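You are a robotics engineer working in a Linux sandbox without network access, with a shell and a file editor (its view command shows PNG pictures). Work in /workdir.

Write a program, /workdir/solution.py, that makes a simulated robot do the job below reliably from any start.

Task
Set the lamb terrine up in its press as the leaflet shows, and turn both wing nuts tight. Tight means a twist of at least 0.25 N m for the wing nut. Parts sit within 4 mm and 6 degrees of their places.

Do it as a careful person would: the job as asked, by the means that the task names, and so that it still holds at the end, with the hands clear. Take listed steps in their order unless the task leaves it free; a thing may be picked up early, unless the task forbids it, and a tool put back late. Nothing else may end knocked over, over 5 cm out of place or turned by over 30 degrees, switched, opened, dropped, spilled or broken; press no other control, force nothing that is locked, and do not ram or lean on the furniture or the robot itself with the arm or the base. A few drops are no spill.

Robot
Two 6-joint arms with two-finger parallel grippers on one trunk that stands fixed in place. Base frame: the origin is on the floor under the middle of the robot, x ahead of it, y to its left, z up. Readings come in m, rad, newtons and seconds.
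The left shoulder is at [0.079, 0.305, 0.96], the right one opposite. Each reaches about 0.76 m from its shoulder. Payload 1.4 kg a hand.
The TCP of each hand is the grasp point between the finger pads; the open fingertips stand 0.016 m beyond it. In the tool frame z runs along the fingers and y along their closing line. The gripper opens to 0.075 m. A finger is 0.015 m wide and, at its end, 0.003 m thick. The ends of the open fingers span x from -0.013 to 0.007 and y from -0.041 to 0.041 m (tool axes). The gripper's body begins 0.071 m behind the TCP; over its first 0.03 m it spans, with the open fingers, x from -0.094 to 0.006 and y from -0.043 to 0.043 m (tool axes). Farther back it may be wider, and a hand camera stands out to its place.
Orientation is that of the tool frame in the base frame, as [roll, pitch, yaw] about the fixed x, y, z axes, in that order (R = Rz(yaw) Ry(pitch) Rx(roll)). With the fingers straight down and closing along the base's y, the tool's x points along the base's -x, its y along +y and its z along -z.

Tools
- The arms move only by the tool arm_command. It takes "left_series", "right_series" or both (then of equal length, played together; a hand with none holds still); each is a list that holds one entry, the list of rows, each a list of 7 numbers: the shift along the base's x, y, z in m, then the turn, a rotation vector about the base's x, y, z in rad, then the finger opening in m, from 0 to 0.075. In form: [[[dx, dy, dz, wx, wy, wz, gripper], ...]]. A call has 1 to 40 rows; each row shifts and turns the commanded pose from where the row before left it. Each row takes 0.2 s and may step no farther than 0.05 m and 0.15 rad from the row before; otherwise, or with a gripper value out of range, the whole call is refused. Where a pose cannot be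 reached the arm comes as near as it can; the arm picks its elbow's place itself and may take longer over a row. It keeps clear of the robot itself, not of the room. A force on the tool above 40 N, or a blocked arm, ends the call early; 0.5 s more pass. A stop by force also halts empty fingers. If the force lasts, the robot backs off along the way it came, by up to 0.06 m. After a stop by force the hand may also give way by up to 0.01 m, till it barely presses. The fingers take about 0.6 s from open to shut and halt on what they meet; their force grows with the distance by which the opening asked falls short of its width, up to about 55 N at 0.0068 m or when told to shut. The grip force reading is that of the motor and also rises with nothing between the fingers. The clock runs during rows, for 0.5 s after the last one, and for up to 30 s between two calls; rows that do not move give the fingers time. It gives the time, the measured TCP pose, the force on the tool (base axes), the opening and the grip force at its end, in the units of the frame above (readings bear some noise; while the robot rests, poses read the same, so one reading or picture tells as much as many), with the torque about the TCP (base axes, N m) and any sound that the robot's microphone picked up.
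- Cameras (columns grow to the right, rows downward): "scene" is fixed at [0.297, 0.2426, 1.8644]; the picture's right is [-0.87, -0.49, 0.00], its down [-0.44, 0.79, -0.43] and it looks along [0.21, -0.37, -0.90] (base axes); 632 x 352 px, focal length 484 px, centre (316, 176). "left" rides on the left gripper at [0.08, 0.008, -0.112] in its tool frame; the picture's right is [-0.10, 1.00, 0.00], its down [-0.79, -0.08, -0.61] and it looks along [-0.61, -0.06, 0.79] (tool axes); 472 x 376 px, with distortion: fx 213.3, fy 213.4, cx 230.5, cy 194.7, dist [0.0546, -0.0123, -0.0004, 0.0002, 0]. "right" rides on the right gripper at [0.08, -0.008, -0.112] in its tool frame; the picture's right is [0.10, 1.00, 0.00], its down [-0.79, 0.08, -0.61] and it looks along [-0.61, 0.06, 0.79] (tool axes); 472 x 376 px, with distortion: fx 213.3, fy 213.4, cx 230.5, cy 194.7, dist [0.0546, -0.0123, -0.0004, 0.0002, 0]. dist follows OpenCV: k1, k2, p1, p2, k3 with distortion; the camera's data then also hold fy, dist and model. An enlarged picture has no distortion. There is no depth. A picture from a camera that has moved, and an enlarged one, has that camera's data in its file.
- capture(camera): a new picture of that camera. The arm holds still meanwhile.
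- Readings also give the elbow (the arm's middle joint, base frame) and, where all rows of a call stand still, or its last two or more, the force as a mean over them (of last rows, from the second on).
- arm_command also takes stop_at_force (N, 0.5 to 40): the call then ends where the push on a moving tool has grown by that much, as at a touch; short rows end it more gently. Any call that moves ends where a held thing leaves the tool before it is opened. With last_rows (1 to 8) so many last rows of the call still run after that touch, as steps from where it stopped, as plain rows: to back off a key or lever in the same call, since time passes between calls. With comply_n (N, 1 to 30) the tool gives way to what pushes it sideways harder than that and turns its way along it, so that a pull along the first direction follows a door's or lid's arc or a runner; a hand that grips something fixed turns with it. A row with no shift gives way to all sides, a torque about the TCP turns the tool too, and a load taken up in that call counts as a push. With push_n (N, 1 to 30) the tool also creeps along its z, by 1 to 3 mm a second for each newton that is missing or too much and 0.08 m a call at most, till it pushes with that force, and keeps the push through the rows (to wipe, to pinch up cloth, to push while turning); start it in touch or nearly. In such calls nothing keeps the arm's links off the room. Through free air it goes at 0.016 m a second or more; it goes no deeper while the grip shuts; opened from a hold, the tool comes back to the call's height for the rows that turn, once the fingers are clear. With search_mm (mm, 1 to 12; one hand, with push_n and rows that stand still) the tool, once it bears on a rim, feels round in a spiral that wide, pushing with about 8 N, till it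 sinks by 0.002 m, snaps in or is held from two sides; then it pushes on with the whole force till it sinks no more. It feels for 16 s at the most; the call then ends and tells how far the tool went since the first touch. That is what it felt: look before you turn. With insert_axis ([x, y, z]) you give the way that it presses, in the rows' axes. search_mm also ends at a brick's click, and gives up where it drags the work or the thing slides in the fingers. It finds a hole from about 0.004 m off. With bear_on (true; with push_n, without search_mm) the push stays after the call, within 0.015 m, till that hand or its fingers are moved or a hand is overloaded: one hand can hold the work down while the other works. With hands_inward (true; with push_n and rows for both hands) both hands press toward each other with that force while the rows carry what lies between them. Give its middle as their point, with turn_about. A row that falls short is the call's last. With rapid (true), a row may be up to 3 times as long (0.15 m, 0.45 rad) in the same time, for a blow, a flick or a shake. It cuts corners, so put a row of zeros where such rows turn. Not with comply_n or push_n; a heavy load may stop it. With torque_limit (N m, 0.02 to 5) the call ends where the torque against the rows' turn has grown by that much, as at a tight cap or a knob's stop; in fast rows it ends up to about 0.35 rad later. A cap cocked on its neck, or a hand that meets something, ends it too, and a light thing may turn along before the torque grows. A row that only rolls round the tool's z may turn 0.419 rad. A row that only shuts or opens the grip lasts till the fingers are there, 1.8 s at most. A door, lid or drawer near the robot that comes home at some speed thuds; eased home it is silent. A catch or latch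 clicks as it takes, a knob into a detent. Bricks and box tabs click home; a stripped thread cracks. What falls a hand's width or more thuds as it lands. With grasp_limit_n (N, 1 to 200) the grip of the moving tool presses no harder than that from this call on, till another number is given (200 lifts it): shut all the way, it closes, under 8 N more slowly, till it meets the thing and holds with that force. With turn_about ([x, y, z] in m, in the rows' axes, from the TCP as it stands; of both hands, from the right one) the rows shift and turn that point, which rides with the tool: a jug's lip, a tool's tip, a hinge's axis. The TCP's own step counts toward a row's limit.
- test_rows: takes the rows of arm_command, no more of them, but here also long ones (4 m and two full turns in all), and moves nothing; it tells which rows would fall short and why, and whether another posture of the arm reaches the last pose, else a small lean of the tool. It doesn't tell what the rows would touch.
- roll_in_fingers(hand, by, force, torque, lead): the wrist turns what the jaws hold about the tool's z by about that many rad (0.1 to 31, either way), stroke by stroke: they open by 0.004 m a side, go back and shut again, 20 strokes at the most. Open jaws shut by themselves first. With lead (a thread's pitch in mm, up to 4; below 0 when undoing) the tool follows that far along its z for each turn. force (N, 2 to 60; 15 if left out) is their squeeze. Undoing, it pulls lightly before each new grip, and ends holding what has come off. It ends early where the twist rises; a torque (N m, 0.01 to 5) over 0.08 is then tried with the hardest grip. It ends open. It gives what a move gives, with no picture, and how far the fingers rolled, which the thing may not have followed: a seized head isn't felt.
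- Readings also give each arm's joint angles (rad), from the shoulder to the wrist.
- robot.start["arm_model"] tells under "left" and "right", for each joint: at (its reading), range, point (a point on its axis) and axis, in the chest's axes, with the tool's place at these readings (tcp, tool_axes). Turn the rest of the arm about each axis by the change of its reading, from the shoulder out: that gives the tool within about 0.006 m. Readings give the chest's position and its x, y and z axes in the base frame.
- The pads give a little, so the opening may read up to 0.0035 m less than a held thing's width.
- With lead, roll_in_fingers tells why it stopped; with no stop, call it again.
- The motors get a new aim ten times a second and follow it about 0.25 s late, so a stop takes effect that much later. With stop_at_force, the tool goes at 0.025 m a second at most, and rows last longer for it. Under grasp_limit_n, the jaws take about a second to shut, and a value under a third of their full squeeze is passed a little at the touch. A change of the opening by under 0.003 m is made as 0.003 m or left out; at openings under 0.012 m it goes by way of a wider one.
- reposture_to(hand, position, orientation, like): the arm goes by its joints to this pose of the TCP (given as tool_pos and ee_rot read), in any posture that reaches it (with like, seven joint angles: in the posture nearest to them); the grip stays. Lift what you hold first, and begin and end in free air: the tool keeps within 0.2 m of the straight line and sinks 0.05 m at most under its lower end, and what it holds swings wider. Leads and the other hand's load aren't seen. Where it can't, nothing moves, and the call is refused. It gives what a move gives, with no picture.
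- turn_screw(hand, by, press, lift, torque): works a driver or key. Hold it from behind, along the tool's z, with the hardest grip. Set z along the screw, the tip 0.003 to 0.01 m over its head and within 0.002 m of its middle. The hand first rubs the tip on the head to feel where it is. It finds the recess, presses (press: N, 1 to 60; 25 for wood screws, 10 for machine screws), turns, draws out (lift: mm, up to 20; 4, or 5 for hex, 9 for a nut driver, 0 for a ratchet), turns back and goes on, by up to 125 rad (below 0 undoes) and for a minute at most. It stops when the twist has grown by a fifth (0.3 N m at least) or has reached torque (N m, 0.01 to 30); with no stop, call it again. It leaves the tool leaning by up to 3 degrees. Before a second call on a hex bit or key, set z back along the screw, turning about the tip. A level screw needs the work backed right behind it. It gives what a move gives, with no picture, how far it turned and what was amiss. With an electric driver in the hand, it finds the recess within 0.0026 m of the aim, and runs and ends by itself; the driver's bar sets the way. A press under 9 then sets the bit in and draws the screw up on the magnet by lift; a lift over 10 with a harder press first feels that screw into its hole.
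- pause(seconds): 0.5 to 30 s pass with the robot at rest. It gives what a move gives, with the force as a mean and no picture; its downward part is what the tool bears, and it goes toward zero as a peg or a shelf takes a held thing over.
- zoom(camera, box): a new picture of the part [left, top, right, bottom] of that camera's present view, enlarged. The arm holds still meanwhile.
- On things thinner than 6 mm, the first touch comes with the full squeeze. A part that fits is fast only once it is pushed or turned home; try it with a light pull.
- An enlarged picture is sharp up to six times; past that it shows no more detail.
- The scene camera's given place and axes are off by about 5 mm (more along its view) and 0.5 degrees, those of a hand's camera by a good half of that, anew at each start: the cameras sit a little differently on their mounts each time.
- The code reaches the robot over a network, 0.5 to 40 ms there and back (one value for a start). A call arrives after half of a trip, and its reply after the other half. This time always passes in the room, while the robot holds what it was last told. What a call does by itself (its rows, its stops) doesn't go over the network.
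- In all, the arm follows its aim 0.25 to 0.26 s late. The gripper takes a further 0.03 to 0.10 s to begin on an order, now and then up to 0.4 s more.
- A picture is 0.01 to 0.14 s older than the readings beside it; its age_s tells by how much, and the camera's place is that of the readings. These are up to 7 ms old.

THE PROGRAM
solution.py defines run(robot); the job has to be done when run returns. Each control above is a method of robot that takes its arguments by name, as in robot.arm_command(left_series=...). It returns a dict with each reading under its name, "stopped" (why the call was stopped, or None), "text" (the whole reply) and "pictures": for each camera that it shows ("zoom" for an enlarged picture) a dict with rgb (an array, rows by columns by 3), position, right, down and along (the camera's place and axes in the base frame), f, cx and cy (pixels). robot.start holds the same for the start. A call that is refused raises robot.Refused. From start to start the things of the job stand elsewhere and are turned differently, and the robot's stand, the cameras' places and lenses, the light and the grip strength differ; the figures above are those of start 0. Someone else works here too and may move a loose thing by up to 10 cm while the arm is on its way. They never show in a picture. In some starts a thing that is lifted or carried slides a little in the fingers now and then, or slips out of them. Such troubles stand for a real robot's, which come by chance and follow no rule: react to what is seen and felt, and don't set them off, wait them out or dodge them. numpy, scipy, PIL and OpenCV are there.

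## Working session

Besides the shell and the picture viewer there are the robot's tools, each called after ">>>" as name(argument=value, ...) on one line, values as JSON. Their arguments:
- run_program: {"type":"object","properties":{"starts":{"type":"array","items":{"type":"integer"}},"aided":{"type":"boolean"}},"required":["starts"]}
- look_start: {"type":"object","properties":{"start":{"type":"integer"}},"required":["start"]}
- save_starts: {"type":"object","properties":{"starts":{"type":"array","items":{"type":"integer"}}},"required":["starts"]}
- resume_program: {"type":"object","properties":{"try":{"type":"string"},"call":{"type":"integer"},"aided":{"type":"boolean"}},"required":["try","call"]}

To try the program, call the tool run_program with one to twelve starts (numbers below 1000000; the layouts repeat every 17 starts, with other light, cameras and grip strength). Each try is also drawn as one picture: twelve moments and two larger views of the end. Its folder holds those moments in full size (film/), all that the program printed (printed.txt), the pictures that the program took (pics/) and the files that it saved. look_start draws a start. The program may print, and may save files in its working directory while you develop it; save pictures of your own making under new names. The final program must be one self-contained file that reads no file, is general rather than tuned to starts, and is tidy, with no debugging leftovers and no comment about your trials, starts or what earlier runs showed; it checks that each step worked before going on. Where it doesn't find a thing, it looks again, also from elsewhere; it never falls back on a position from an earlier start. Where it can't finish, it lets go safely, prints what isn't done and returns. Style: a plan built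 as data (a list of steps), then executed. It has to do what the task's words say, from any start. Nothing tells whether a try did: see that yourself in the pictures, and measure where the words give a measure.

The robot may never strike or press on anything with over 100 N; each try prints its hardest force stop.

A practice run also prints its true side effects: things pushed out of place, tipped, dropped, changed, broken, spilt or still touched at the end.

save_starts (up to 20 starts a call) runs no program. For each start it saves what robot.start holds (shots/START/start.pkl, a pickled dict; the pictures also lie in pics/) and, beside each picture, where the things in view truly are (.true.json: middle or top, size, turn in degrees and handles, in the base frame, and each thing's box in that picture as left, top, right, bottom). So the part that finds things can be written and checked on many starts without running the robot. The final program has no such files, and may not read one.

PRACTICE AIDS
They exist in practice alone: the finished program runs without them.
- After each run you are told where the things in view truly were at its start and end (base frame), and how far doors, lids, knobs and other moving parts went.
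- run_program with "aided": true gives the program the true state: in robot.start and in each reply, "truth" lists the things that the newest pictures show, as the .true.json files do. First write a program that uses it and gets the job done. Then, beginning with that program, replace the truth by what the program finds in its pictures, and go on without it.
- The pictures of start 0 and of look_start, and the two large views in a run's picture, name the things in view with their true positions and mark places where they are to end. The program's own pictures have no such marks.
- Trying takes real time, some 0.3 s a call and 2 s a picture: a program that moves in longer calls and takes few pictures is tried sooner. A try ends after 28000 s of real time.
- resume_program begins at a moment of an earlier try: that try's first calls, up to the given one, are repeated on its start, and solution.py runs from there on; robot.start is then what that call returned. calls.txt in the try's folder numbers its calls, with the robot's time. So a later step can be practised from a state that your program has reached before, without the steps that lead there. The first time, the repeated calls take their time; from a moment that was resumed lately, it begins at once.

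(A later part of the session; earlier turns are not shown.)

```bash
cd /workdir/dev; cat d_view.py f_belief.py g_find.py
```

```text
# ---------------------------------------------------------------- pictures

def camera_pose(picture):
    axes = np.array([picture["right"], picture["down"], picture["along"]]).T
    return pose(picture["position"], Rotation.from_matrix(axes).as_matrix())


def pinhole(picture):
    """The image without distortion, its focal length and its centre."""
    rgb, f = np.ascontiguousarray(picture["rgb"], np.uint8), picture["f"]
    centre = np.array([picture["cx"], picture["cy"]]) - 0.5
    if picture.get("dist") is not None:
        lens = np.array([[f, 0, centre[0]], [0, picture.get("fy", f), centre[1]], [0, 0, 1]])
        f *= 1.07
        ideal = np.array([[f, 0, centre[0]], [0, f, centre[1]], [0, 0, 1]])
        rgb = cv2.undistort(rgb, lens, np.array(picture["dist"], float), None, ideal)
    return rgb, f, centre


def mosaic(wide, tiles, scale):
    """One large image from enlarged parts of a wide picture, each brought to that picture's exposure."""
    rgb, f, centre = pinhole(wide)
    rgb, f, centre = cv2.resize(rgb, None, fx=scale, fy=scale), f * scale, (centre + 0.5) * scale - 0.5
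    for tile, tile_f, tile_centre in map(pinhole, tiles):
        ratio = f / tile_f
        warp = np.c_[np.eye(2) * ratio, centre - ratio * tile_centre]
        shown = cv2.warpAffine(np.ones(tile.shape[:2], np.uint8), warp, rgb.shape[1::-1], flags=cv2.INTER_NEAREST) > 0
        tile = cv2.warpAffine(tile, warp, rgb.shape[1::-1], borderMode=cv2.BORDER_REPLICATE)[shown]
        rgb[shown] = np.clip(tile * (rgb[shown].mean(0) / tile.mean(0)), 0, 255)
    return rgb, f, centre


class View:
    """A pinhole image, with the maps of its edges and colours."""
    DIRECTIONS = 8

    def __init__(self, rgb, f, centre, cast=0.0):
        self.rgb, self.f, self.centre, self.cast = rgb, f, centre, cast
        self.height, self.width = rgb.shape[:2]
        log = np.log(cv2.GaussianBlur(rgb.astype(np.float32), (0, 0), 0.8) + 14)
        red, green, blue = cv2.split(log)
        self.tone = cv2.merge([log.mean(2), 2.4 * (red - green), 2.0 * (blue - green)])
        self.hue = cv2.merge([red - green, blue - green]) - np.float32(cast)
        self.colours, self.responses = {}, {}

    def part(self, points, scale=1.0):
        """The part of the image round these points of the camera's frame."""
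        pixels = self.project(points[points[:, 2] > 0.02])
        left, top = np.clip(pixels.min(0) - 8, 0, [self.width - 16, self.height - 16]).astype(int)
        right, bottom = np.clip(pixels.max(0) + 8, [left + 16, top + 16], [self.width, self.height]).astype(int)
        rgb = cv2.resize(self.rgb[top:bottom, left:right], None, fx=scale, fy=scale, interpolation=cv2.INTER_AREA)
        return View(rgb, self.f * scale, (self.centre - [left, top] + 0.5) * scale - 0.5, self.cast)

    def white(self):
        """The hue of the bright, nearly grey parts of the image."""
        bright = self.tone[..., 0] > np.median(self.tone[..., 0])
        hues, white = self.hue[bright & (self.rgb.max(2) < 250)], np.zeros(2)
        for reach in (0.25, 0.15, 0.1):
            near = np.linalg.norm(hues - white, axis=1) < reach
            white = np.median(hues[near], 0) if near.sum() > 200 else white
        return white + self.cast

    def likeness(self, pixels, colour):
        """How much the pixels are of a colour (0 to 1)."""
        if colour not in self.colours:
            middle, width, glare = map(np.float32, colour)
            offset, drift = (self.hue - middle) / width, GLARE * glare / width
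            offset -= np.clip(offset @ drift / (drift @ drift), 0, 1)[..., None] * drift
            self.colours[colour] = np.pad(np.exp(-0.5 * np.sum(offset ** 2, -1) ** 2)[1:-1, 1:-1], 1)
        return self.at(self.colours[colour], pixels)

    def at(self, image, pixels, *layer):
        column = np.clip(pixels[..., 0] + 0.5, 0, self.width - 1).astype(int)
        row = np.clip(pixels[..., 1] + 0.5, 0, self.height - 1).astype(int)
        return image[(*layer, row, column)]

    def project(self, points):
        return points[..., :2] / np.maximum(points[..., 2:], 1e-3) * self.f + self.centre

    def inside(self, pixels, border=3):
        return ((pixels >= border) & (pixels <= [self.width - 1 - border, self.height - 1 - border])).all(-1)

    def response(self, level):
        """For each direction, how much there is an edge across it within about 2**level pixels."""
        if level not in self.responses:
            smooth = cv2.GaussianBlur(self.tone, (0, 0), 0.8 + 0.25 * level)
            dx, dy = (cv2.Sobel(smooth, cv2.CV_32F, *order, scale=1 / 8) for order in ((1, 0), (0, 1)))
            xx, xy, yy = ((a * b).sum(2) for a, b in ((dx, dx), (dx, dy), (dy, dy)))
            total = xx + yy + 1e-9
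            strength = total / (total + 0.02 ** 2) * (0.6 + 0.4 * total / (total + 0.08 ** 2))
            maps = []
            reach = 2 ** level
            disc = cv2.getStructuringElement(cv2.MORPH_RECT, (reach | 1, reach | 1))
            for angle in np.arange(self.DIRECTIONS) * np.pi / self.DIRECTIONS:
                c, s = np.float32(np.cos(angle)), np.float32(np.sin(angle))
                share = (c * c * xx + 2 * c * s * xy + s * s * yy) / total
                maps.append(cv2.GaussianBlur(cv2.dilate(strength * share ** 4, disc), (0, 0), 0.5 * reach))
            self.responses[level] = np.array(maps)
        return self.responses[level]

    def edge_support(self, pixels, normals, level):
        direction = np.round(np.arctan2(normals[..., 1], normals[..., 0]) / np.pi * self.DIRECTIONS).astype(int)
        return self.at(self.response(level), pixels, direction % self.DIRECTIONS)

    def nearest_edges(self, pixels, normals, spread):
        """The offset along each normal to the likeliest edge, and how clear that edge is (0 to 1)."""
        reach = int(2.5 * spread + 3)
        steps = np.arange(-reach, reach + 1)
        sides = np.arange(-1, 2)[:, None, None] * 1.8 * normals[:, ::-1] * [1, -1]
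        at = np.float32((pixels + sides)[:, :, None] + normals[:, None] * steps[:, None])
        left, centre, right = (cv2.remap(self.tone, side, None, cv2.INTER_LINEAR, borderMode=cv2.BORDER_REPLICATE) for side in at)
        profile = (left + centre + right) / 3
        # The slope is taken on linear brightness so that blur does not draw an edge toward its dark side.
        light = np.exp(profile[..., 0])
        slope = np.linalg.norm(profile[:, 2:] - profile[:, :-2], axis=2) / 2
        lit = slope * light[:, 1:-1]
        before, middle, after = lit[:, :-2], lit[:, 1:-1], lit[:, 2:]
        offset = steps[2:-2] + np.clip(0.5 * (before - after) / np.minimum(before - 2 * middle + after, -1e-9), -0.5, 0.5)
        slope, askew = slope[:, 1:-1], np.linalg.norm(right - left, axis=2)[:, 2:-2] / 3.6
        clear = ((middle >= before) & (middle > after)) * slope ** 3 / (slope ** 3 + np.hypot(0.02, 1.3 * askew) ** 3)
        best = np.arange(len(pixels)), (clear * np.sqrt(middle) * np.exp(-0.5 * (offset / spread) ** 2)).argmax(1)
        return offset[best], clear[best]


class Contour:
    """The visible edge samples of one shape in one view."""

    def __init__(self, view, shape, place, covers, most=350):
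        eye = inverse(place)[:3, 3]
        index, local, outline = shape.edges(eye)
        points = apply(place, local)
        keep = np.flatnonzero(view.inside(view.project(points)) & (points[:, 2] > 0.02))
        sunk = 0.4 * MM + 0.4 * shape.radius[index] * (shape.kind[index] != LIMB)
        keep = keep[~shape.covers(local[keep], eye, -sunk[keep])]
        for other, other_place, grow in covers:
            if len(keep):
                back = inverse(other_place)
                keep = keep[~other.covers(apply(back, points[keep]), back[:3, 3], grow)]
        if len(keep) > most:
            keep = keep[np.linspace(0, len(keep) - 1, most).astype(int)]
        self.view, self.index, self.local = view, index[keep], local[keep]
        self.tangent = shape.tangent[self.index]
        self.weight = shape.weight[self.index] * np.where(outline[keep], 1.0, 0.6)
        self.move(place)

    def move(self, place):
        self.points = apply(place, self.local)
        self.pixels = self.view.project(self.points)
        heading = self.view.project(self.points + self.tangent @ place[:3, :3].T * 1e-4) - self.pixels
        self.normals = unit(heading[:, ::-1] * [1, -1])
        self.scale = self.view.f / np.maximum(self.points[:, 2], 0.02)

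    def gradient(self, direction):
        """How each pixel moves along the given image direction for a twist about the camera."""
        direction = np.broadcast_to(direction, self.pixels.shape)
        flat = self.points[:, :2] / self.points[:, 2:]
        pull = np.c_[direction, -np.sum(direction * flat, 1)] * self.scale[:, None]
        return np.c_[pull, np.cross(self.points, pull)]

    def support(self):
        """The share of the samples that lie on an edge of the picture; those count most that fix its weakest direction."""
        if len(self.index) < 6:
            return 0.0
        tolerance = 0.8 + 0.4 * MM * np.median(self.scale)
        offset, clear = self.view.nearest_edges(self.pixels, self.normals, tolerance)
        weight = self.weight / self.weight.sum()
        borne = weight * clear * np.exp(-0.5 * (offset / tolerance) ** 2)
        lever = np.sum((self.pixels - self.pixels.mean(0)) * self.normals[:, ::-1] * [1, -1], 1)
        motion = np.c_[self.normals, lever / np.linalg.norm(self.pixels.std(0) + 1e-6)]
        shown, expected = (motion.T * share @ motion + 0.02 * share.sum() * np.eye(3) for share in (borne, weight))
        return 0.4 * borne.sum() + 0.6 * np.linalg.eigvals(np.linalg.solve(expected, shown)).real.min()


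def coarse_fit(view, contours, twists, random):
    """Searches the whole prior, in whitened coordinates, for the step that lays the contours on edges."""
    motion = np.concatenate([np.stack([c.gradient(d) @ t for d in np.eye(2)], 1) for c, t in zip(contours, twists)])
    pixels, normals = (np.concatenate([getattr(c, key) for c in contours]) for key in ("pixels", "normals"))
    weight = np.concatenate([c.weight * np.sqrt(60 / max(len(c.weight), 15)) for c in contours])
    keep = random.permutation(len(pixels))[:260]
    motion, pixels, normals, weight = motion[keep], pixels[keep], normals[keep], weight[keep]
    _, gains, modes = np.linalg.svd(motion.reshape(-1, motion.shape[2]) / np.sqrt(len(keep)), full_matrices=False)
    modes = modes[:12][gains[:12] > 0.7]
    if not len(modes):
        return np.zeros(motion.shape[2])
    gains, motion = gains[:len(modes)], (motion @ modes.T).astype(np.float32)

    def merit(steps, level):
        moved = pixels + np.moveaxis(motion @ steps.T.astype(np.float32), 2, 0)
        return 70 * view.edge_support(moved, normals, level) @ weight / weight.sum() - 0.5 * np.sum(steps ** 2, 1)

    top = int(np.clip(np.log2(gains[0] / 1.5), 0, 4))
    steps = random.normal(0, 1.15, (2500, len(modes)))
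    steps[0] = 0
    steps = steps[np.argsort(-merit(steps, top))[:60]]
    for level in np.repeat(np.arange(top, -1, -1), 2):
        spread = np.minimum(0.7, 0.55 * 2 ** level / gains)
        trials = steps[:, None] + random.normal(0, 1, (len(steps), 900 // len(steps), len(modes))) * spread
        trials[:, 0] = steps
        merits = merit(trials.reshape(-1, len(modes)), level).reshape(len(steps), -1)
        steps = trials[np.arange(len(steps)), merits.argmax(1)][np.argsort(-merits.max(1))[:max(6, len(steps) * 3 // 5)]]
    return steps[0] @ modes


def edge_equations(contour, twist, spread):
    """The weighted normal equations that draw a contour onto its nearest edges."""
    noise = np.hypot(0.5, 0.25 * MM * contour.scale)
    width = max(spread, 1.2 * np.median(noise))
    offset, clear = contour.view.nearest_edges(contour.pixels, contour.normals, width)
    weight = contour.weight * clear / (1 + (offset / (0.7 * width)) ** 2) ** 2 / noise ** 2
    weight /= max(1.0, len(offset) / 40)
    rows = contour.gradient(contour.normals)
    return twist.T @ (rows.T * weight @ rows) @ twist, twist.T @ (rows.T @ (weight * offset))


def fit_edges(view, shapes, places, twists, covers, random):
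    """Finds the step, in whitened coordinates, that lays the shapes on the view's edges.

    places(step) gives their poses in the camera's frame and twists their derivatives. Returns the step, its
    information matrix and the contours."""
    def trace(step):
        placed = list(zip(shapes, places(step)))
        return [Contour(view, shape, place, covers + [(*other, -0.3 * MM) for other in placed[:k] + placed[k + 1:]])
                for k, (shape, place) in enumerate(placed)]

    size = twists[0].shape[1]
    step, information = np.zeros(size), np.eye(size)
    contours = trace(step)
    shown = [k for k, contour in enumerate(contours) if len(contour.index) >= 8]
    if not shown:
        return step, information, contours
    step = coarse_fit(view, [contours[k] for k in shown], [twists[k] for k in shown], random)
    for count, spread in enumerate((4, 3, 2, 2, 1.5, 1, 1)):
        if count in (0, 3):
            contours = trace(step)
        information, pull = np.eye(size), -step
        for contour, place, twist in zip(contours, places(step), twists):
            contour.move(place)
            if len(contour.index) >= 8:
                matrix, vector = edge_equations(contour, twist, spread)
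                information, pull = information + matrix, pull + vector
        step = step + np.linalg.solve(information, pull)
    for contour, place in zip(contours, places(step)):
        contour.move(place)
    return step, information, contours


# ---------------------------------------------------------------- what the robot believes

# The support at which a view counts at all, shows a thing that is expected, finds one, and leaves no doubt.
SUPPORTED, SEEN, FOUND, SURE = 0.27, 0.38, 0.5, 0.7


class Belief:
    """One Gaussian estimate over the cameras' mounts, the arms' errors and the poses of all things.

    A member has a slot in the state. Its place(step) is its pose after a step of the state, its twists() the
    derivative of that pose, and its correct(step) takes the step for good."""

    def __init__(self):
        self.covariance = np.zeros((0, 0))
        self.members = []
        self.random = np.random.default_rng(0)

    def add(self, member, spread):
        member.belief, member.slot = self, slice(len(self.covariance), len(self.covariance) + len(spread))
        self.covariance = block_diag(self.covariance, np.diag(np.square(spread)))
        self.members.append(member)

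    def rows(self, member, block):
        out = np.zeros((len(block), len(self.covariance)))
        out[:, member.slot] = block
        return out

    def correct(self, step):
        for member in self.members:
            member.correct(step)

    def loosen(self, columns):
        """Adds noise; each column is one independent cause of it."""
        self.covariance += columns @ columns.T

    def redefine(self, member, rows):
        """The member's error becomes these rows times the state's error."""
        change = np.eye(len(self.covariance))
        change[member.slot] = rows
        self.covariance = change @ self.covariance @ change.T

    def tie(self, rows, misses, spread):
        """Takes in that the rows times the state's error are these misses, unless that is too unlikely."""
        weights = np.linalg.inv(rows @ self.covariance @ rows.T + np.diag(np.square(spread)))
        if misses @ weights @ misses < 20:
            gain = self.covariance @ rows.T @ weights
            self.covariance -= gain @ rows @ self.covariance
            self.correct(gain @ misses)

    def doubt(self, thing, eye):
        """The standard deviation of a thing's place as an eye sees it, in its worst direction."""
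        rows = np.linalg.solve(twist_about(thing.centre()), thing.twists() - eye.twists())[:3]
        return np.sqrt(np.linalg.eigvalsh(rows @ self.covariance @ rows.T)[-1])

    def observe(self, view, eye, things, covers, wanted=()):
        """Fits the things to a view, leaving out those that it doesn't bear out. Returns each one's support."""
        size = len(self.covariance)
        root = np.linalg.cholesky((self.covariance + self.covariance.T) / 2 + 1e-14 * np.eye(size))
        back = inverse(eye.place())
        things, supports = list(things), {}
        while things:
            # Each thing may also seem a little off in this view alone, as no model of a shape is exact.
            slack = [spread_of(0.15, 0.012 / thing.shape.size) for thing in things]
            twists = []
            for k, thing in enumerate(things):
                own = np.zeros((6, 6 * len(things)))
                own[:, 6 * k:6 * k + 6] = twist_about(thing.centre()) * slack[k]
                twists.append(twist_about(back[:3, 3], back[:3, :3]) @ np.c_[(thing.twists() - eye.twists()) @ root, own])

            def places(whitened):
                step, own_steps = root @ whitened[:size], whitened[size:].reshape(-1, 6) * slack
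                camera = inverse(eye.place(step))
                return [camera @ nudged(t.place(step), own, t.centre(step)) for t, own in zip(things, own_steps)]

            whitened, information, contours = fit_edges(view, [t.shape for t in things], places, twists, covers, self.random)
            seen = {thing: thing.support(contour, place) for thing, contour, place in zip(things, contours, places(whitened))
                    if len(contour.index) >= 8}
            supports.update(seen)
            doubtful = [thing for thing in seen if seen[thing] < SUPPORTED]
            if not doubtful:
                self.covariance = root @ np.linalg.inv(information)[:size, :size] @ root.T
                self.correct(root @ whitened[:size])
                break
            doubtful = [thing for thing in doubtful if thing not in wanted] or doubtful
            things = [thing for thing in seen if thing not in doubtful]
        return supports


class Thing:
    """A thing of the job. Its pose is kept in the base frame, or in the tool frame of the hand that holds it."""

    def __init__(self, name, kind, belief):
        self.name, self.kind, self.shape = name, kind, kind.shape
        self.pose = self.hand = self.grasp = self.seat = None
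        # How well it showed when it was found; 1 once a hand's camera has borne it out.
        self.merit = 0.0
        belief.add(self, np.zeros(6))

    def own_pose(self, step):
        return self.pose if step is None else nudged(self.pose, step[self.slot], apply(self.pose, self.shape.middle))

    def place(self, step=None):
        return self.hand.place(step) @ self.own_pose(step) if self.hand else self.own_pose(step)

    def centre(self, step=None):
        return apply(self.place(step), self.shape.middle)

    def own_twists(self):
        return twist_about(self.centre(), self.hand.place()[:3, :3] if self.hand else np.eye(3))

    def twists(self):
        return self.belief.rows(self, self.own_twists()) + (self.hand.twists() if self.hand else 0)

    def correct(self, step):
        if self.pose is not None:
            self.pose = self.own_pose(step)

    def loosen(self, spread, about=None):
        """Allows for a chance move: a shift, and a turn about the thing's middle or another of its points."""
        lever = ORIGIN if about is None else self.pose[:3, :3] @ (about - self.shape.middle)
        self.belief.loosen(self.belief.rows(self, (twist_about(lever) * spread).T).T)

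    def set(self, place, spread, eye=None):
        """Forgets where the thing was: it is at this place, as seen by this eye."""
        self.hand, self.pose = None, place
        self.belief.redefine(self, np.linalg.solve(self.own_twists(), eye.twists()) if eye else 0)
        self.loosen(spread)

    def grip(self, hand, grasp):
        """The fingers have shut on the thing, and brought it midway between them and square to their pads."""
        own = inverse(hand.place()) @ self.place()
        pinch, closing = apply(own, grasp.point), own[:3, :3] @ grasp.tool[:3, 1]
        self.pose = nudged(own, np.r_[-pinch * Y_AXIS, turn_vector(align(closing, Y_AXIS))], pinch)
        self.hand, self.grasp, hand.held = hand, grasp, self
        self.belief.redefine(self, 0)
        self.loosen(spread_of((1.5, 0.3, 1.5), 4 if self.kind.small else (2, 3, 1)), grasp.point)

    def hold(self):
        """The grasp as it is now."""
        return Grasp(inverse(self.pose), self.grasp.point, self.grasp.width, self.grasp.opening, 0.0)

    def hand_over(self, hand):
        """From now on the thing moves with this hand, or with none."""
        place, twists = self.place(), self.twists()
        self.hand, self.pose = hand, inverse(hand.place()) @ place if hand else place
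        self.belief.redefine(self, np.linalg.solve(self.own_twists(), twists - (hand.twists() if hand else 0)))

    def support(self, contour, place):
        return self.kind.support(contour, place)


class Fingers:
    """A hand's own fingers, as something for its camera to see."""

    def __init__(self, hand):
        self.shape, self.place, self.twists = gripper_shape(round(hand.gap / MM, 1), False), hand.place, hand.twists

    def centre(self, step=None):
        return self.place(step)[:3, 3]

    def support(self, contour, place):
        return contour.support()


class Camera:
    """A camera that is fixed in the room or rides on a hand, some way off its reported pose."""

    def __init__(self, name, picture, belief, hand=None):
        self.name, self.hand = name, hand
        self.lens = picture
        self.pose = self.mount = inverse(hand.read) @ camera_pose(picture) if hand else camera_pose(picture)
        self.cast = np.zeros(2)
        belief.add(self, spread_of(2.5, 0.35) if hand else spread_of(7, 0.5))

    def place(self, step=None):
        own = self.pose if step is None else nudged(self.pose, step[self.slot])
        return self.hand.place(step) @ own if self.hand else own

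    def twists(self):
        axes = self.hand.place()[:3, :3] if self.hand else np.eye(3)
        return self.belief.rows(self, twist_about(self.place()[:3, 3], axes)) + (self.hand.twists() if self.hand else 0)

    def correct(self, step):
        self.pose = nudged(self.pose, step[self.slot])

    def pixels(self, points):
        """Where the points lie in this camera's plain picture."""
        points = apply(inverse(self.place()), points)
        flat = np.clip(points[:, :2] / np.maximum(points[:, 2:], 0.02), -1.5, 1.5)
        first, second = (0, 0) if self.lens.get("dist") is None else self.lens["dist"][:2]
        square = np.sum(flat ** 2, 1, keepdims=True)
        return flat * (1 + first * square + second * square ** 2) * self.lens["f"] + [self.lens["cx"], self.lens["cy"]]

    def box(self, points):
        """The box to enlarge so as to show these points."""
        size = np.array(self.lens["rgb"].shape[1::-1])
        pixels = np.clip(self.pixels(points), 0, size)
        half = size / 2 * np.clip(np.max(np.ptp(pixels, axis=0) / size), 1 / 6, 1)
        middle = np.clip((pixels.min(0) + pixels.max(0)) / 2, half, size - half)
        return [int(round(edge)) for edge in np.r_[middle - half, middle + half]]


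# ---------------------------------------------------------------- finding things

def ground(solids, points):
    """The height of the table, or of what lies on it, at these points."""
    return np.max([np.full(len(points), TABLE)] + [shape.top(place, points) for shape, place in solids], axis=0)


def lowered(shape, place, solids):
    """The place moved up or down until the shape rests on the solids."""
    points = apply(place, shape.skin)
    return shifted(place, UP * np.max(ground(solids, points) - points[:, 2]))


def steadiness(shape, place, solids):
    """How far the shape's middle lies inside the points on which it rests."""
    points = apply(place, shape.skin)
    feet = points[points[:, 2] - ground(solids, points) < 0.8 * MM, :2]
    if len(feet) < 3:
        return -1.0
    return cv2.pointPolygonTest(cv2.convexHull(np.float32(feet / MM)), apply(place, shape.middle)[:2] / MM, True) * MM


def lies(kind, rests, step, yaws=None):
    """The ways in which a thing may lie, each with its middle over the origin and its foot at height zero."""
    for rest in rests:
        upright = rest[2, 2] > 0.99
        period = 2 * np.pi / len(kind.symmetries[kind.symmetries[:, 2, 2] > 0]) if upright else 2 * np.pi
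        for yaw in np.arange(0, period, step) if yaws is None else yaws:
            posture = turned(UP * yaw) @ rest
            middle, foot = apply(posture, kind.shape.middle), apply(posture, kind.shape.hull)[:, 2].min()
            yield shifted(posture, [-middle[0], -middle[1], -foot])


def guesses(kind, view, camera, area, solids, yaws, count):
    """The likeliest places of a thing in a view, from its colour and a coarse match of its edges."""
    step = 0.003 if kind.small else 0.007
    (left, near), (right, far) = area
    spots = np.stack(np.meshgrid(np.arange(left, right, step), np.arange(near, far, step), 0.0), -1).reshape(-1, 3)
    spots[:, 2] = ground(solids, spots)
    back = inverse(camera)
    middle = apply(back, spots.mean(0))
    scale = min(1.0, 3.0 / step * np.linalg.norm(middle) / view.f)
    view = view.part(apply(back, np.r_[spots[::37], spots[::37] + UP * 0.07]), scale)
    seen = apply(back, spots).astype(np.float32)
    paint = kind.paint[:: max(1, len(kind.paint) // 6) | 1]
    found = []
    for posture in lies(kind, kind.rests, min(0.26, 0.02 / kind.shape.size), yaws):
        def pixels(points, index):
            return view.project(seen[index, None] + (apply(posture, points) @ back[:3, :3].T).astype(np.float32))

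        index = np.flatnonzero(view.likeness(pixels(paint, slice(None)), kind.colour).mean(1) > 0.3)
        if not len(index):
            continue
        eye = apply(inverse(shifted(posture, np.median(spots[index], 0))), camera[:3, 3])
        samples, points, outline = kind.shape.edges(eye)
        keep = np.flatnonzero(~kind.shape.covers(points, eye, -0.0015))
        keep = keep[np.linspace(0, len(keep) - 1, 70).astype(int)]
        at = pixels(points[keep], index)
        normals = (pixels(points[keep] + kind.shape.tangent[samples[keep]] * MM, index) - at)[..., ::-1] * [1, -1]
        weight = kind.shape.weight[samples[keep]] * np.where(outline[keep], 1.0, 0.6)
        score = view.edge_support(at, normals, 1) @ weight / weight.sum()
        score *= 0.3 + view.likeness(pixels(kind.paint, index), kind.colour).mean(1)
        for _ in range(count):
            best = score.argmax()
            found.append((score[best], shifted(posture, spots[index[best]])))
            score[np.linalg.norm(spots[index] - spots[index[best]], axis=1) < 0.25 * kind.shape.size] = 0
    found.sort(key=lambda guess: -guess[0])
    kept = []
    for score, place in found:
        if len(kept) < count and score > 0.55 * found[0][0] and all(apart(kind, place, other) > 1.6 * step for other in kept):
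            kept.append(place)
    return kept


def apart(kind, a, b):
    """How far a thing's corners lie apart at two places, given its symmetry."""
    return np.linalg.norm(apply(a @ kind.symmetries, kind.shape.hull) - apply(b, kind.shape.hull), axis=2).mean(1).min()


def refine(kind, view, camera, place, spread, solids, random):
    """The place drawn onto the view's edges, and its support there."""
    back, centre = inverse(camera), apply(place, kind.shape.middle)
    view = view.part(apply(back, centre + (apply(place, kind.shape.hull) - centre) * (1.2 + 0.03 / kind.shape.size)))
    twists = twist_about(apply(back, centre), back[:3, :3]) * spread
    covers = [(shape, back @ other, -0.001) for shape, other in solids if shape.high[2] > 0.027]
    step, _, (contour,) = fit_edges(view, [kind.shape], lambda z: [back @ nudged(place, z * spread, centre)], [twists],
                                    covers, random)
    place = nudged(place, step * spread, centre)
    return place, kind.support(contour, back @ place) * min(1.0, len(contour.index) / 40) - 0.004 * step @ step


def find(kind, view, camera, area, floors, solids, taken, random, yaws=None):
    """The best place of a thing of this kind in the area, away from the places that are taken, and its support."""
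    best = None, 0.0
    spread = spread_of((3, 3, 1.5), 12) if kind.small else spread_of((5, 5, 2), (2.5, 2.5, 3))
    for place in guesses(kind, view, camera, area, floors, yaws, (10 if kind.small else 5) * (1 + len(taken))):
        centre = apply(place, kind.shape.middle)
        if all(np.linalg.norm((centre - apply(other, kind.shape.middle))[:2]) > min(0.2, 0.33 * kind.shape.size)
               for other in taken):
            best = max(best, refine(kind, view, camera, place, spread, solids, random), key=lambda fit: fit[1])
    return best
```

```bash
cd /workdir/dev; cat e_arm.py h_bench.py
```

```text
# ---------------------------------------------------------------- arms

def spins(axis, angles):
    """Rotation matrices about one coordinate axis, for an array of angles."""
    i, j = (axis + 1) % 3, (axis + 2) % 3
    out = np.zeros(np.shape(angles) + (3, 3))
    out[..., axis, axis] = 1
    out[..., i, i] = out[..., j, j] = np.cos(angles)
    out[..., j, i] = np.sin(angles)
    out[..., i, j] = -out[..., j, i]
    return out


class Chain:
    """One arm's kinematics. Angles count from the posture with the arm ahead and the fingers straight down."""
    JOINTS = [0, 1, 3, 4, 5, 6]
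    AXES = [2, 1, 1, 1, 0, 2]
    REFERENCE = np.array([0, 0, 1, 1, 1, 0]) * np.pi / 2

    def __init__(self, model, chest):
        at, limits, points, axes = (np.array(model[key])[self.JOINTS] for key in ("at", "range", "point", "axis"))
        moved, places, signs = pose(chest), [], []
        for point, axis, angle, k in zip(points, unit(axes), self.REFERENCE - at, self.AXES):
            places.append(apply(moved, point))
            signs.append(np.sign(moved[k, :3] @ axis))
            moved = moved @ pose(point, turn(axis * angle)) @ pose(-point)
        wrist = np.array([places[5][0], places[0][1], places[4][2]])
        self.limits = np.sort((limits - self.REFERENCE[:, None]) * np.array(signs)[:, None], 1)
        self.foot = places[0]
        self.links = np.diff([*places[:4], wrist, wrist, apply(moved, model["tcp"])], axis=0) * [1, 0, 1]
        self.down = np.diag([-1.0, 1.0, -1.0])
        self.slants = np.arctan2(self.links[1:3, 0], self.links[1:3, 2])
        self.straight = self.slants[0] - self.slants[1]

    def frames(self, angles):
        """For postures, the tool's pose and each joint's place and axis."""
        angles = np.asarray(angles, float)
        rotation, place, places, axes = np.eye(3), self.foot + np.zeros(angles.shape[:-1] + (3,)), [], []
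        for k, axis in enumerate(self.AXES):
            rotation = rotation @ spins(axis, angles[..., k])
            places.append(place)
            axes.append(rotation[..., axis])
            place = place + rotation @ self.links[k]
        return pose(place, rotation @ self.down), np.stack(places, -2), np.stack(axes, -2)

    def tool(self, angles):
        return self.frames(angles)[0]

    def solve(self, tools):
        """The postures for tool poses, and how far each stays from full stretch (about rad; below zero if beyond)."""
        rotation = tools[..., :3, :3] @ self.down
        wrist = tools[..., :3, 3] - rotation @ self.links[5] - self.foot
        heading = np.arctan2(wrist[..., 1], wrist[..., 0])
        local = spins(2, -heading) @ rotation
        pitch = np.arctan2(local[..., 0, 2], local[..., 2, 2])
        side = np.arcsin(np.clip(-local[..., 1, 2], -1, 1))
        roll = np.arctan2(local[..., 1, 0], local[..., 1, 1])
        span = (spins(2, -heading) @ wrist[..., None])[..., 0] - spins(1, pitch) @ self.links[3] - self.links[0]
        upper, fore = np.linalg.norm(self.links[1:3], axis=1)
        length = np.maximum(np.linalg.norm(span, axis=-1), 1e-6)
        bend = np.arccos(np.clip((length ** 2 - upper ** 2 - fore ** 2) / (2 * upper * fore), -1, 1))
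        slope = np.arctan2(span[..., 0], span[..., 2]) - np.arctan2(fore * np.sin(bend), upper + fore * np.cos(bend))
        shoulder, elbow = slope - self.slants[0], bend + self.straight
        angles = np.stack([heading, shoulder, elbow, wrap(pitch - shoulder - elbow), side, roll], -1)
        return angles, 5 * (upper + fore - length)

    def margin(self, angles):
        return np.minimum(angles - self.limits[:, 0], self.limits[:, 1] - angles).min(-1)


class Trunk:
    """The trunk, which stands a little off its reported pose. Its place takes reported poses to true ones."""

    def __init__(self, start, belief):
        self.chest, self.error = np.array(start["chest position"]), np.zeros(6)
        belief.add(self, spread_of((8, 8, 4), (1, 1, 1.5)))

    def place(self, step=None):
        return nudged(np.eye(4), self.error + (0 if step is None else step[self.slot]), self.chest)

    def twists(self):
        return self.belief.rows(self, twist_about(self.chest))

    def correct(self, step):
        self.error = self.error + step[self.slot]


class Hand:
    """One arm: what it reads, what it was last told, and how far its readings are believed to be off.

    Its errors are, for each joint, an offset, a flex under gravity and a play, and a small wander of the tool."""
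    STIFFNESS = np.array([80, 80, 80, 10, 10, 10])
    WANDER = spread_of(0.6, 0.15)

    def __init__(self, name, start, trunk, belief):
        self.name, self.side, self.trunk = name, 1 if name == "left" else -1, trunk
        self.chain = Chain(start["arm_model"][name], trunk.chest)
        self.errors, self.play, self.trim, self.load = np.zeros(24), np.zeros(6), np.zeros(6), 0.0
        self.errors[6:12] = np.array([0, 0.5, 0.3, 7, 4, 0]) * 1e-3
        belief.add(self, np.r_[np.array([30, 25, 20, 45, 30, 30, 0, 1.2, 1.2, 3.5, 5, 3, *[2.5] * 6]) * 1e-3, self.WANDER])
        self.noted = np.zeros(6)
        self.note(start)
        self.aim, self.opening, self.held = self.angles, WIDE_OPEN, None
        self.camera = Camera(name, start["pictures"][name], belief, self)
        self.rest = pose((0.09, self.side * 0.52, 1.0), turn(UP * self.side * 1.43) @ self.chain.down)

    def note(self, reply, way=()):
        """Takes in the readings of a reply, after a move by way of these postures."""
        self.gap, self.moment = reply[self.name + "_finger_gap"], np.array(reply[self.name + "_moment"])
        self.set_reading(pose(reply[self.name + "_tool_pos"],
                              Rotation.from_euler("xyz", reply[self.name + "_ee_rot"]).as_matrix()))
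        changes = np.diff([self.noted, *way, self.angles], axis=0)
        for change in changes:
            self.play = np.clip(self.play + change / 0.01, -1, 1)
        self.wander(np.exp(-0.02 - np.linalg.norm(changes, axis=1).sum() / 0.4))
        self.noted = self.angles

    def holds(self, width):
        """Whether the fingers have shut on something of this width."""
        return -0.0035 < self.gap - width < 0.002 and self.gap > EMPTY

    def set_reading(self, read):
        self.read, self.angles = read, self.chain.solve(read)[0]

    def wander(self, kept):
        """Forgets all but this share of the tool's wander."""
        self.errors[18:] *= kept
        self.belief.redefine(self, self.belief.rows(self, np.diag(np.r_[np.ones(18), np.full(6, kept)])))
        self.belief.loosen(self.belief.rows(self, np.eye(24)[18:]).T * self.WANDER * np.sqrt(1 - kept ** 2))

    def torques(self, angles, load=None):
        """The torques of gravity at the joints: of the arm's own weight, and of its load."""
        tool, places, axes = self.chain.frames(angles)
        load = self.load if load is None else load
        joint = np.moveaxis(places, -2, 0)
        weights = [(0.9, (joint[1] + joint[2]) / 2, 1), (0.9, (joint[2] + joint[3]) / 2, 2), (0.4, joint[3], 2),
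                   (0.4, joint[5], 4), (0.9, tool[..., :3, :] @ [-0.03, 0, -0.12, 1], 5), (load, tool[..., :3, 3], 5)]
        lever = np.cross(-9.81 * UP, axes)
        torques = [mass * np.sum((point[..., None, :] - places) * lever, -1) * (np.arange(6) <= last)
                   for mass, point, last in weights]
        return sum(torques[:-1]), torques[-1]

    def bias(self, angles, errors):
        return errors[:6] + errors[6:12] * sum(self.torques(angles)) + errors[12:18] * self.play

    def tool_at(self, angles, step=None):
        """Where the tool truly is at these readings."""
        errors = self.errors if step is None else self.errors + step[self.slot]
        tool = self.trunk.place(step) @ self.chain.tool(angles + self.bias(angles, errors))
        return pose(tool[..., :3, 3] + errors[18:21], turn(errors[21:]) @ tool[..., :3, :3])

    def place(self, step=None):
        return self.tool_at(self.angles, step)

    def twists(self):
        tool, places, axes = self.chain.frames(self.angles + self.bias(self.angles, self.errors))
        joints = np.c_[np.cross(places, axes), axes].T
        return self.trunk.twists() + self.belief.rows(self, np.c_[
            joints, joints * sum(self.torques(self.angles)), joints * self.play, twist_about(tool[:3, 3])])

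    def correct(self, step):
        self.errors = self.errors + step[self.slot]

    def postures(self, tools, load=0.0):
        """About the readings at which the tool truly has these poses, and how far they stay from the arm's limits."""
        true, stretch = self.chain.solve(inverse(self.trunk.place()) @ tools)
        angles = true - self.bias(self.angles, self.errors)
        margin = np.minimum(stretch, self.chain.margin(angles))
        if load > 0.15:
            aims = angles - self.torques(angles, load)[1] / self.STIFFNESS
            margin = np.minimum(margin, 0.025 + np.minimum(self.chain.margin(aims), aims[..., 2] - self.chain.straight))
        return angles, margin

    def exact(self, tools):
        """The readings at which the tool truly has these poses."""
        angles = first = self.postures(tools)[0]
        for _ in range(3):
            angles = angles + first - self.postures(self.tool_at(angles))[0]
        return angles

    def detour(self, angles, offset):
        """The postures on a straight way by this offset, and as far toward the shoulder as it takes to reach there."""
        tool = self.chain.tool(angles)
        offsets = offset + np.arange(0, 0.3, 0.01)[:, None] * unit((self.chain.foot - tool[:3, 3]) * [1, 1, 0])
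        offset = offsets[np.argmax(self.chain.solve(shifted(tool, offsets))[1] > 0.08)] * offset.any()
        postures = self.chain.solve(shifted(tool, np.linspace(ORIGIN, offset, int(np.linalg.norm(offset) / 0.012) + 2)))[0]
        return np.clip(postures, *(self.chain.limits + [0.03, -0.03]).T)

    def aims(self, postures, loads=None):
        """What the arm is to be told so that it comes to these postures in spite of its load and its friction."""
        return postures - self.torques(postures, loads)[1] / self.STIFFNESS + self.trim

    def told(self):
        """The posture that the present aim stands for."""
        posture = self.angles
        for _ in range(4):
            posture = posture + self.aim - self.aims(posture)
        return posture

    def rows(self, aims, openings):
        """The rows from the present aim through these aims."""
        tools = self.chain.tool(np.vstack([self.aim, aims]))
        return np.c_[[difference(b, a) for a, b in zip(tools, tools[1:])], np.broadcast_to(openings, len(aims))]

    def arm_shape(self):
        """The forearm and the upper arm, roughly, in the base frame."""
        shape, joints = Shape(1), self.chain.frames(self.angles)[1]
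        for ends in (joints[1:3], joints[2:4]):
            shape.solid([end + 0.06 * sign * axis for end in ends for sign in (1, -1) for axis in np.eye(3)])
        return shape.finish(0.03)


def line(a, b, step, step_turn=0.1):
    """Poses from a, which is left out, straight to b."""
    change = difference(b, a)
    count = int(max(np.linalg.norm(change[:3]) / step, np.linalg.norm(change[3:]) / step_turn)) + 1
    return np.array([nudged(a, change * (k + 1) / count) for k in range(count)])

# ---------------------------------------------------------------- seeing and moving

class Trouble(Exception):
    """A step did not go as planned."""


WORK_AREA = (0.2, -0.47), (0.8, 0.42)
STOCK = ("mould board", "parts board", "base", "mould", "pan", "plate", "beam", "spring", "spring", "nut", "nut",
         "washer", "washer")
VIEWPOINTS = (0.27, 0.17, -0.3), (0.33, 0.36, -0.7), (0.33, 0.03, -0.3)
DETOURS = np.array([(x, y, z) for z in (0, 0.03, 0.07, 0.12, 0.18) for x, y in ((0, 0), (-0.1, 0), (-0.07, 0.07), (-0.07, -0.07))])
STAR = np.r_[np.eye(3), -np.eye(3)]

TABLE_TOP = blocks_shape(((0.15, -0.8, TABLE - 0.05), (1.1, 0.8, TABLE)))
PLATFORM = blocks_shape(((-0.2, -0.36, 0.5), (0.15, 0.36, 0.88)))
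POSTS = blocks_shape(*[((x - 0.004, -0.004, 0.03), (x + 0.004, 0.004, POST_TOP)) for x in (POST, -POST)])
FITTINGS = add_fittings(Shape(1)).finish()
# Other people's things stand beside the boards and behind them; these blocks are in the boards' frames.
LEFT_OF_BOARDS = blocks_shape(((-0.14, 0.165, 0), (0.06, 0.5, 0.07)), ((0.06, 0.15, 0), (0.18, 0.5, 0.135)))
RIGHT_OF_BOARDS = blocks_shape(((-0.12, -0.45, 0), (0.2, -0.157, 0.036)), ((-0.1, -0.45, 0), (0.2, -0.2, 0.07)))
BEHIND_BOARDS = blocks_shape(((0.33, -0.5, 0), (0.5, 0.8, 0.25)))


def area_round(point, half):
    return point[:2] - half, point[:2] + half


class Bench:
    """The robot at its table: its hands and cameras, the things of the job, and the ways to look and to move."""

    def __init__(self, robot):
        self.robot, self.belief = robot, Belief()
        trunk = Trunk(robot.start, self.belief)
        self.hands = [Hand(name, robot.start, trunk, self.belief) for name in ("left", "right")]
        self.scene = Camera("scene", robot.start["pictures"]["scene"], self.belief)
        kinds = make_kinds()
        self.things = [Thing(name, kinds[name], self.belief) for name in STOCK]
        self.boards, self.base = self.things[:2], self.things[2]
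        self.unchecked, self.phantoms, self.tight = list(self.hands), [], False

    def named(self, name):
        return [thing for thing in self.things if thing.name == name]

    def known(self):
        return [thing for thing in self.things if thing.pose is not None]

    def seated(self):
        return [thing for thing in self.things if thing.seat]

    def solids(self, without=()):
        return [(thing.shape, thing.place()) for thing in self.known() if thing not in without and not thing.hand]

    def floors(self):
        """What loose things may lie on."""
        return [(thing.shape, thing.place()) for thing in self.known()
                if thing in self.boards or thing is self.base or thing.seat and not thing.kind.small]

    def surroundings(self):
        zones = [(PLATFORM, np.eye(4))]
        for shape, board in zip((LEFT_OF_BOARDS, RIGHT_OF_BOARDS, BEHIND_BOARDS), self.boards + self.boards[1:]):
            if board.pose is not None:
                zones.append((shape, flat_pose(*board.pose[:2, 3], TABLE, 0)))
        return zones

    def obstacles(self, without=()):
        return self.solids(without) + self.surroundings() + [(TABLE_TOP, np.eye(4))]

    # ---- moving

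    def send(self, series, loads=None, **options):
        """Plays {hand: (postures, openings)}. Returns why the move was stopped, if it was."""
        aims = {hand: hand.aims(np.array(postures), loads) for hand, (postures, _) in series.items()}
        rows = {hand: hand.rows(aims[hand], openings) for hand, (_, openings) in series.items()}
        for first in range(0, max(map(len, rows.values())), 40):
            reply = self.robot.arm_command(
                **{hand.name + "_series": [rows[hand][first:first + 40].tolist()] for hand in series}, **options)
            if reply["stopped"]:
                break
        for hand, (postures, _) in series.items():
            hand.note(reply, postures[:-4] if len(postures) > 9 and not reply["stopped"] else ())
            hand.aim, hand.opening = hand.angles if reply["stopped"] else aims[hand][-1], rows[hand][-1, 6]
        return reply["stopped"]

    def follow(self, ways, speed=0.03):
        """Moves {hand: postures} through these postures, with this mean step for a row and a gentle start and end."""
        paths = {hand: np.vstack([hand.told(), way]) for hand, way in ways.items()}
        lengths = 1e-6
        for hand, path in paths.items():
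            tools = hand.chain.tool(path)
            steps = np.array([difference(b, a) for a, b in zip(tools, tools[1:])])
            lengths = np.maximum(lengths, np.max([np.linalg.norm(steps[:, :3], axis=1) / speed,
                                                  np.linalg.norm(steps[:, 3:], axis=1) / min(0.085, 5 * speed),
                                                  np.abs(np.diff(path, axis=0)).max(1) / 0.1], axis=0))
        marks = np.r_[0, np.cumsum(lengths)]
        times = np.linspace(0, 1, int(marks[-1]) + 2)[1:]
        times = np.r_[times - np.sin(2 * np.pi * times) / (4 * np.pi), 1] * marks[-1]
        stopped = self.send({hand: (np.transpose([np.interp(times, marks, joint) for joint in path.T]), hand.opening)
                             for hand, path in paths.items()})
        if stopped:
            raise Trouble(f"a move was stopped: {stopped}")

    def slide(self, goals, speed=0.012):
        """Moves the hands in {hand: tool} straight to their goals."""
        count = max(len(line(hand.place(), tool, 0.01)) for hand, tool in goals.items())
        starts = {hand: hand.tool_at(hand.told()) for hand in goals}
        self.follow({hand: hand.exact(np.array([nudged(start, difference(goals[hand], start) * share)
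                                                for share in np.arange(1, count + 1) / count]))
                     for hand, start in starts.items()}, speed)

    def settle(self, goals, tolerance=0.6 * MM, tries=4):
        """Trims the aims until the hands in {hand: tool} are at their goals."""
        for _ in range(tries):
            if all(np.linalg.norm(difference(tool, hand.place()) * [1, 1, 0.6, 0.06, 0.06, 0.06]) < tolerance
                   for hand, tool in goals.items()):
                break
            for hand, tool in goals.items():
                hand.trim = np.clip(hand.aim + 0.8 * (hand.exact(tool) - hand.angles) - hand.aims(hand.exact(tool))
                                    + hand.trim, -0.07, 0.07)
            self.follow({hand: [hand.exact(tool)] for hand, tool in goals.items()}, 0.01)

    def bear(self, hands, load):
        """Lets hands that stand still bear this load (kg), or press down if it is below zero."""
        for hand in hands:
            hand.load = load
            hand.trim = np.zeros(6)
        self.follow({hand: [hand.angles] for hand in hands}, 0.008)

    def set_fingers(self, openings):
        self.send({hand: ([hand.told()] * 2, opening) for hand, opening in openings.items()})

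    def room(self, hand, tools, obstacles, within):
        """How far the hand and what it holds stay from the obstacles at these poses."""
        gap = clearance(gripper_shape(round(max(hand.gap, hand.opening) / MM)), tools, obstacles, within)
        if hand.held:
            gap = np.minimum(gap, clearance(hand.held.shape, tools @ hand.held.pose, obstacles, within))
        return gap

    def travel(self, hand, tool, margin=0.025):
        """Moves the tool to a pose by the shortest way that keeps clear of everything."""
        other = self.other(hand)
        obstacles = self.obstacles() + [(gripper_shape(75), other.place()), (other.arm_shape(), np.eye(4))]
        ends = np.array([hand.angles, hand.exact(tool)])
        end_tools = hand.tool_at(ends)
        end_room = self.room(hand, end_tools, obstacles, margin)

        def lack(way):
            """The share of the wanted room that is missing on a way, squared."""
            tools = hand.tool_at(way)
            away = np.linalg.norm(tools[:, None, :3, 3] - end_tools[:, :3, 3], axis=2)
            wanted = np.clip((end_room - 0.002 + 0.1 * away).min(1), 0.002, margin)
            return np.max(np.maximum(0, 1 - self.room(hand, tools, obstacles, margin) / wanted)) ** 2

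        firsts, lasts = ([hand.detour(end, offset) for offset in DETOURS] for end in ends)
        bounds = np.add.outer(*[[lack(way) + 0.2 * np.linalg.norm(offset) for way, offset in zip(ways, DETOURS)]
                                for ways in (firsts, lasts)])
        best, least = None, 0.7
        for a, b in sorted(np.ndindex(bounds.shape), key=bounds.__getitem__)[:120]:
            if bounds[a, b] < least:
                middle = np.linspace(firsts[a][-1], lasts[b][-1], int(np.abs(lasts[b][-1] - firsts[a][-1]).max() / 0.03) + 2)
                price = bounds[a, b] + lack(middle)
                if price < least:
                    best, least = np.vstack([firsts[a], middle, lasts[b][::-1]]), price - 0.01
        if best is None:
            raise Trouble("there is no clear way for the hand")
        hand.trim = np.zeros(6)
        self.follow({hand: best})

    def other(self, hand):
        return self.hands[hand is self.hands[0]]

    def retire(self, hand):
        if np.linalg.norm(difference(hand.rest, hand.read)[:3]) > 0.08:
            self.travel(hand, hand.rest)

    # ---- looking

    def picture(self, camera, box=None):
        reply = self.robot.zoom(camera=camera.name, box=box) if box else self.robot.capture(camera=camera.name)
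        picture = reply["pictures"]["zoom" if box else camera.name]
        if camera.hand:
            camera.hand.set_reading(camera_pose(picture) @ inverse(camera.mount))
        return picture

    def observe(self, view, camera, wanted=()):
        """Takes in what a view shows of all known things. Returns the support of those that should show."""
        back, shown = inverse(camera.place()), [thing for thing in wanted if thing not in self.things]
        for thing in self.known():
            points = apply(back @ thing.place(), thing.shape.skin)
            if view.inside(view.project(points[points[:, 2] > 0.02]), -10).any():
                shown.append(thing)
        covers = []
        for hand in self.hands:
            own = hand is camera.hand
            if not own or not any(isinstance(thing, Fingers) for thing in wanted):
                covers.append((gripper_shape(round(hand.gap / MM), not own), back @ hand.place(), MM if own else 0.008))
            if not own:
                covers.append((hand.arm_shape(), back, 0.01))
        supports = self.belief.observe(view, camera, shown, covers, wanted)
        for thing, support in supports.items():
            if camera.hand and support >= FOUND:
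                thing.merit = 1.0
        return supports

    def enlarge(self, camera, points, margin):
        box = camera.box((points[:, None] + margin * STAR).reshape(-1, 3))
        return View(*pinhole(self.picture(camera, box)), camera.cast)

    def look(self, camera, thing, focus=None):
        """Enlarges the thing, or these points. Returns the thing's support."""
        points = apply(thing.place(), thing.shape.hull) if focus is None else focus
        view = self.enlarge(camera, points, 0.006 + 2.5 * self.belief.doubt(thing, camera))
        return self.observe(view, camera, [thing]).get(thing, 0.0)

    def panorama(self, camera, grid):
        """A sharp view of the work area, put together from enlarged pictures."""
        wide = self.picture(camera)
        camera.cast = View(*pinhole(wide)).white()
        cell = np.array(wide["rgb"].shape[1::-1]) // grid
        points = np.stack(np.meshgrid(*np.linspace(*WORK_AREA, 30).T, [TABLE, TABLE + 0.07]), -1).reshape(-1, 3)
        cells = [corner for corner in np.unique(camera.pixels(points) // cell, axis=0) if 0 <= min(corner) <= max(corner) < grid]
        tiles = [self.picture(camera, [int(edge) for edge in np.r_[corner * cell, (corner + 1) * cell]]) for corner in cells]
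        return View(*mosaic(wide, tiles, grid), camera.cast)

    def lay(self, thing):
        """Takes in that a loose thing rests on what is under it, and level if it can."""
        place, shape = thing.place(), thing.shape
        floors = [] if thing in self.boards else [floor for floor in self.floors() if floor[0] is not shape]
        axis = place[:3, 2] * np.sign(place[2, 2] + 1e-9)
        level = lowered(shape, nudged(place, np.r_[ORIGIN, turn_vector(align(axis, UP))], thing.centre()), floors)
        rows = self.belief.rows(thing, np.eye(6))
        if axis[2] > np.cos((20 if thing.kind.small else 8) * DEG) and steadiness(shape, level, floors) > 1.5 * MM:
            misses = np.r_[apply(level, shape.middle) - thing.centre(), difference(level, place)[3:]]
            self.belief.tie(rows[2:5], misses[2:5], spread_of(0.3, 0.02 / shape.size)[2:5])
        elif thing.kind.small:
            drops = [lowered(shape, shifted(place, 0.003 * way), floors)[2, 3] - place[2, 3] for way in STAR[[0, 1, 3, 4]]]
            if np.ptp(drops) < 1.5 * MM or not min(drops) < 0 < max(drops):
                self.belief.tie(rows[2:3], np.array([min(drops, key=abs)]), [0.7 * MM])

    def seek(self, thing, view, camera, area, least=FOUND):
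        """Searches a view for a thing. If it shows with at least this support, the thing is taken to be there."""
        board = thing in self.boards
        twins = [other.place() for other in (self.boards if board else self.named(thing.name))
                 if other is not thing and other.pose is not None]
        twins += [place for name, place in self.phantoms if name == thing.name and not camera.hand]
        floors = [] if board else [floor for floor in self.floors() if floor[0] is not thing.shape]
        place, support = find(thing.kind, view, camera.place(), area, floors, self.solids([thing]), twins,
                              self.belief.random, np.arange(-4, 5) * 0.05 if board else None)
        if support >= least:
            thing.merit = support
            thing.set(place, spread_of(2, 8) if thing.kind.small else spread_of(2, 1.5), camera)
            # A camera tells little about distance: the thing may lie anywhere along its ray.
            self.belief.loosen(self.belief.rows(thing, np.eye(6))[:3].T @ unit(thing.centre() - camera.place()[:3, 3])[:, None] * 0.006)
            self.lay(thing)
        return support >= least

    def seek_boards(self, view, camera):
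        """The boards look alike; the mould board is the left one."""
        if all([board.pose is not None or self.seek(board, view, camera, WORK_AREA) for board in self.boards]):
            middles = [board.centre() for board in self.boards]
            if middles[0][1] < middles[1][1]:
                self.boards[0].pose = self.boards[1].pose = None
                for board, middle in zip(self.boards, middles[::-1]):
                    self.seek(board, view, camera, area_round(middle, 0.05), SEEN)

    def search(self, camera, grid):
        """Looks for the missing things, and for those that the picture doesn't bear out."""
        view = self.panorama(camera, grid)
        supports = self.observe(view, camera)
        if any(board.pose is None for board in self.boards):
            self.seek_boards(view, camera)
        for thing in self.things[2:]:
            support = supports.get(thing, thing.merit)
            if thing.pose is None:
                self.seek(thing, view, camera, WORK_AREA)
            elif (support < FOUND or thing.merit < SURE) and not (thing.seat or thing is self.base and self.seated()):
                if not self.seek(thing, view, camera, WORK_AREA, max(FOUND, support + 0.08)) and support < SUPPORTED:
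                    thing.pose = None
        self.observe(view, camera)

    def calibrate(self, hand):
        """Finds how the hand's camera sits, from its own fingers and from the things that are known."""
        for opening in (0.03, WIDE_OPEN):
            self.set_fingers({hand: opening})
            fingers = Fingers(hand)
            self.look(hand.camera, fingers, apply(hand.place(), fingers.shape.point))

    def survey(self):
        """Looks over the table, from more and more places, until every thing is found."""
        for hand in self.hands:
            self.retire(hand)
        self.search(self.scene, 4)
        for (x, y, yaw), hand in itertools.product(VIEWPOINTS, self.hands):
            if len(self.known()) < len(self.things) or hand in self.unchecked:
                self.travel(hand, pose((x, hand.side * y, 1.0), turn(UP * hand.side * yaw) @ hand.chain.down))
                wide = View(*pinhole(self.picture(hand.camera)))
                self.observe(wide, hand.camera)
                if hand in self.unchecked:
                    hand.camera.cast = wide.white()
                    self.calibrate(hand)
                    self.unchecked.remove(hand)
                self.search(hand.camera, 3)
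                self.retire(hand)
        missing = [thing.name for thing in self.things if thing.pose is None]
        if missing:
            raise Trouble("not found: " + ", ".join(missing))
```

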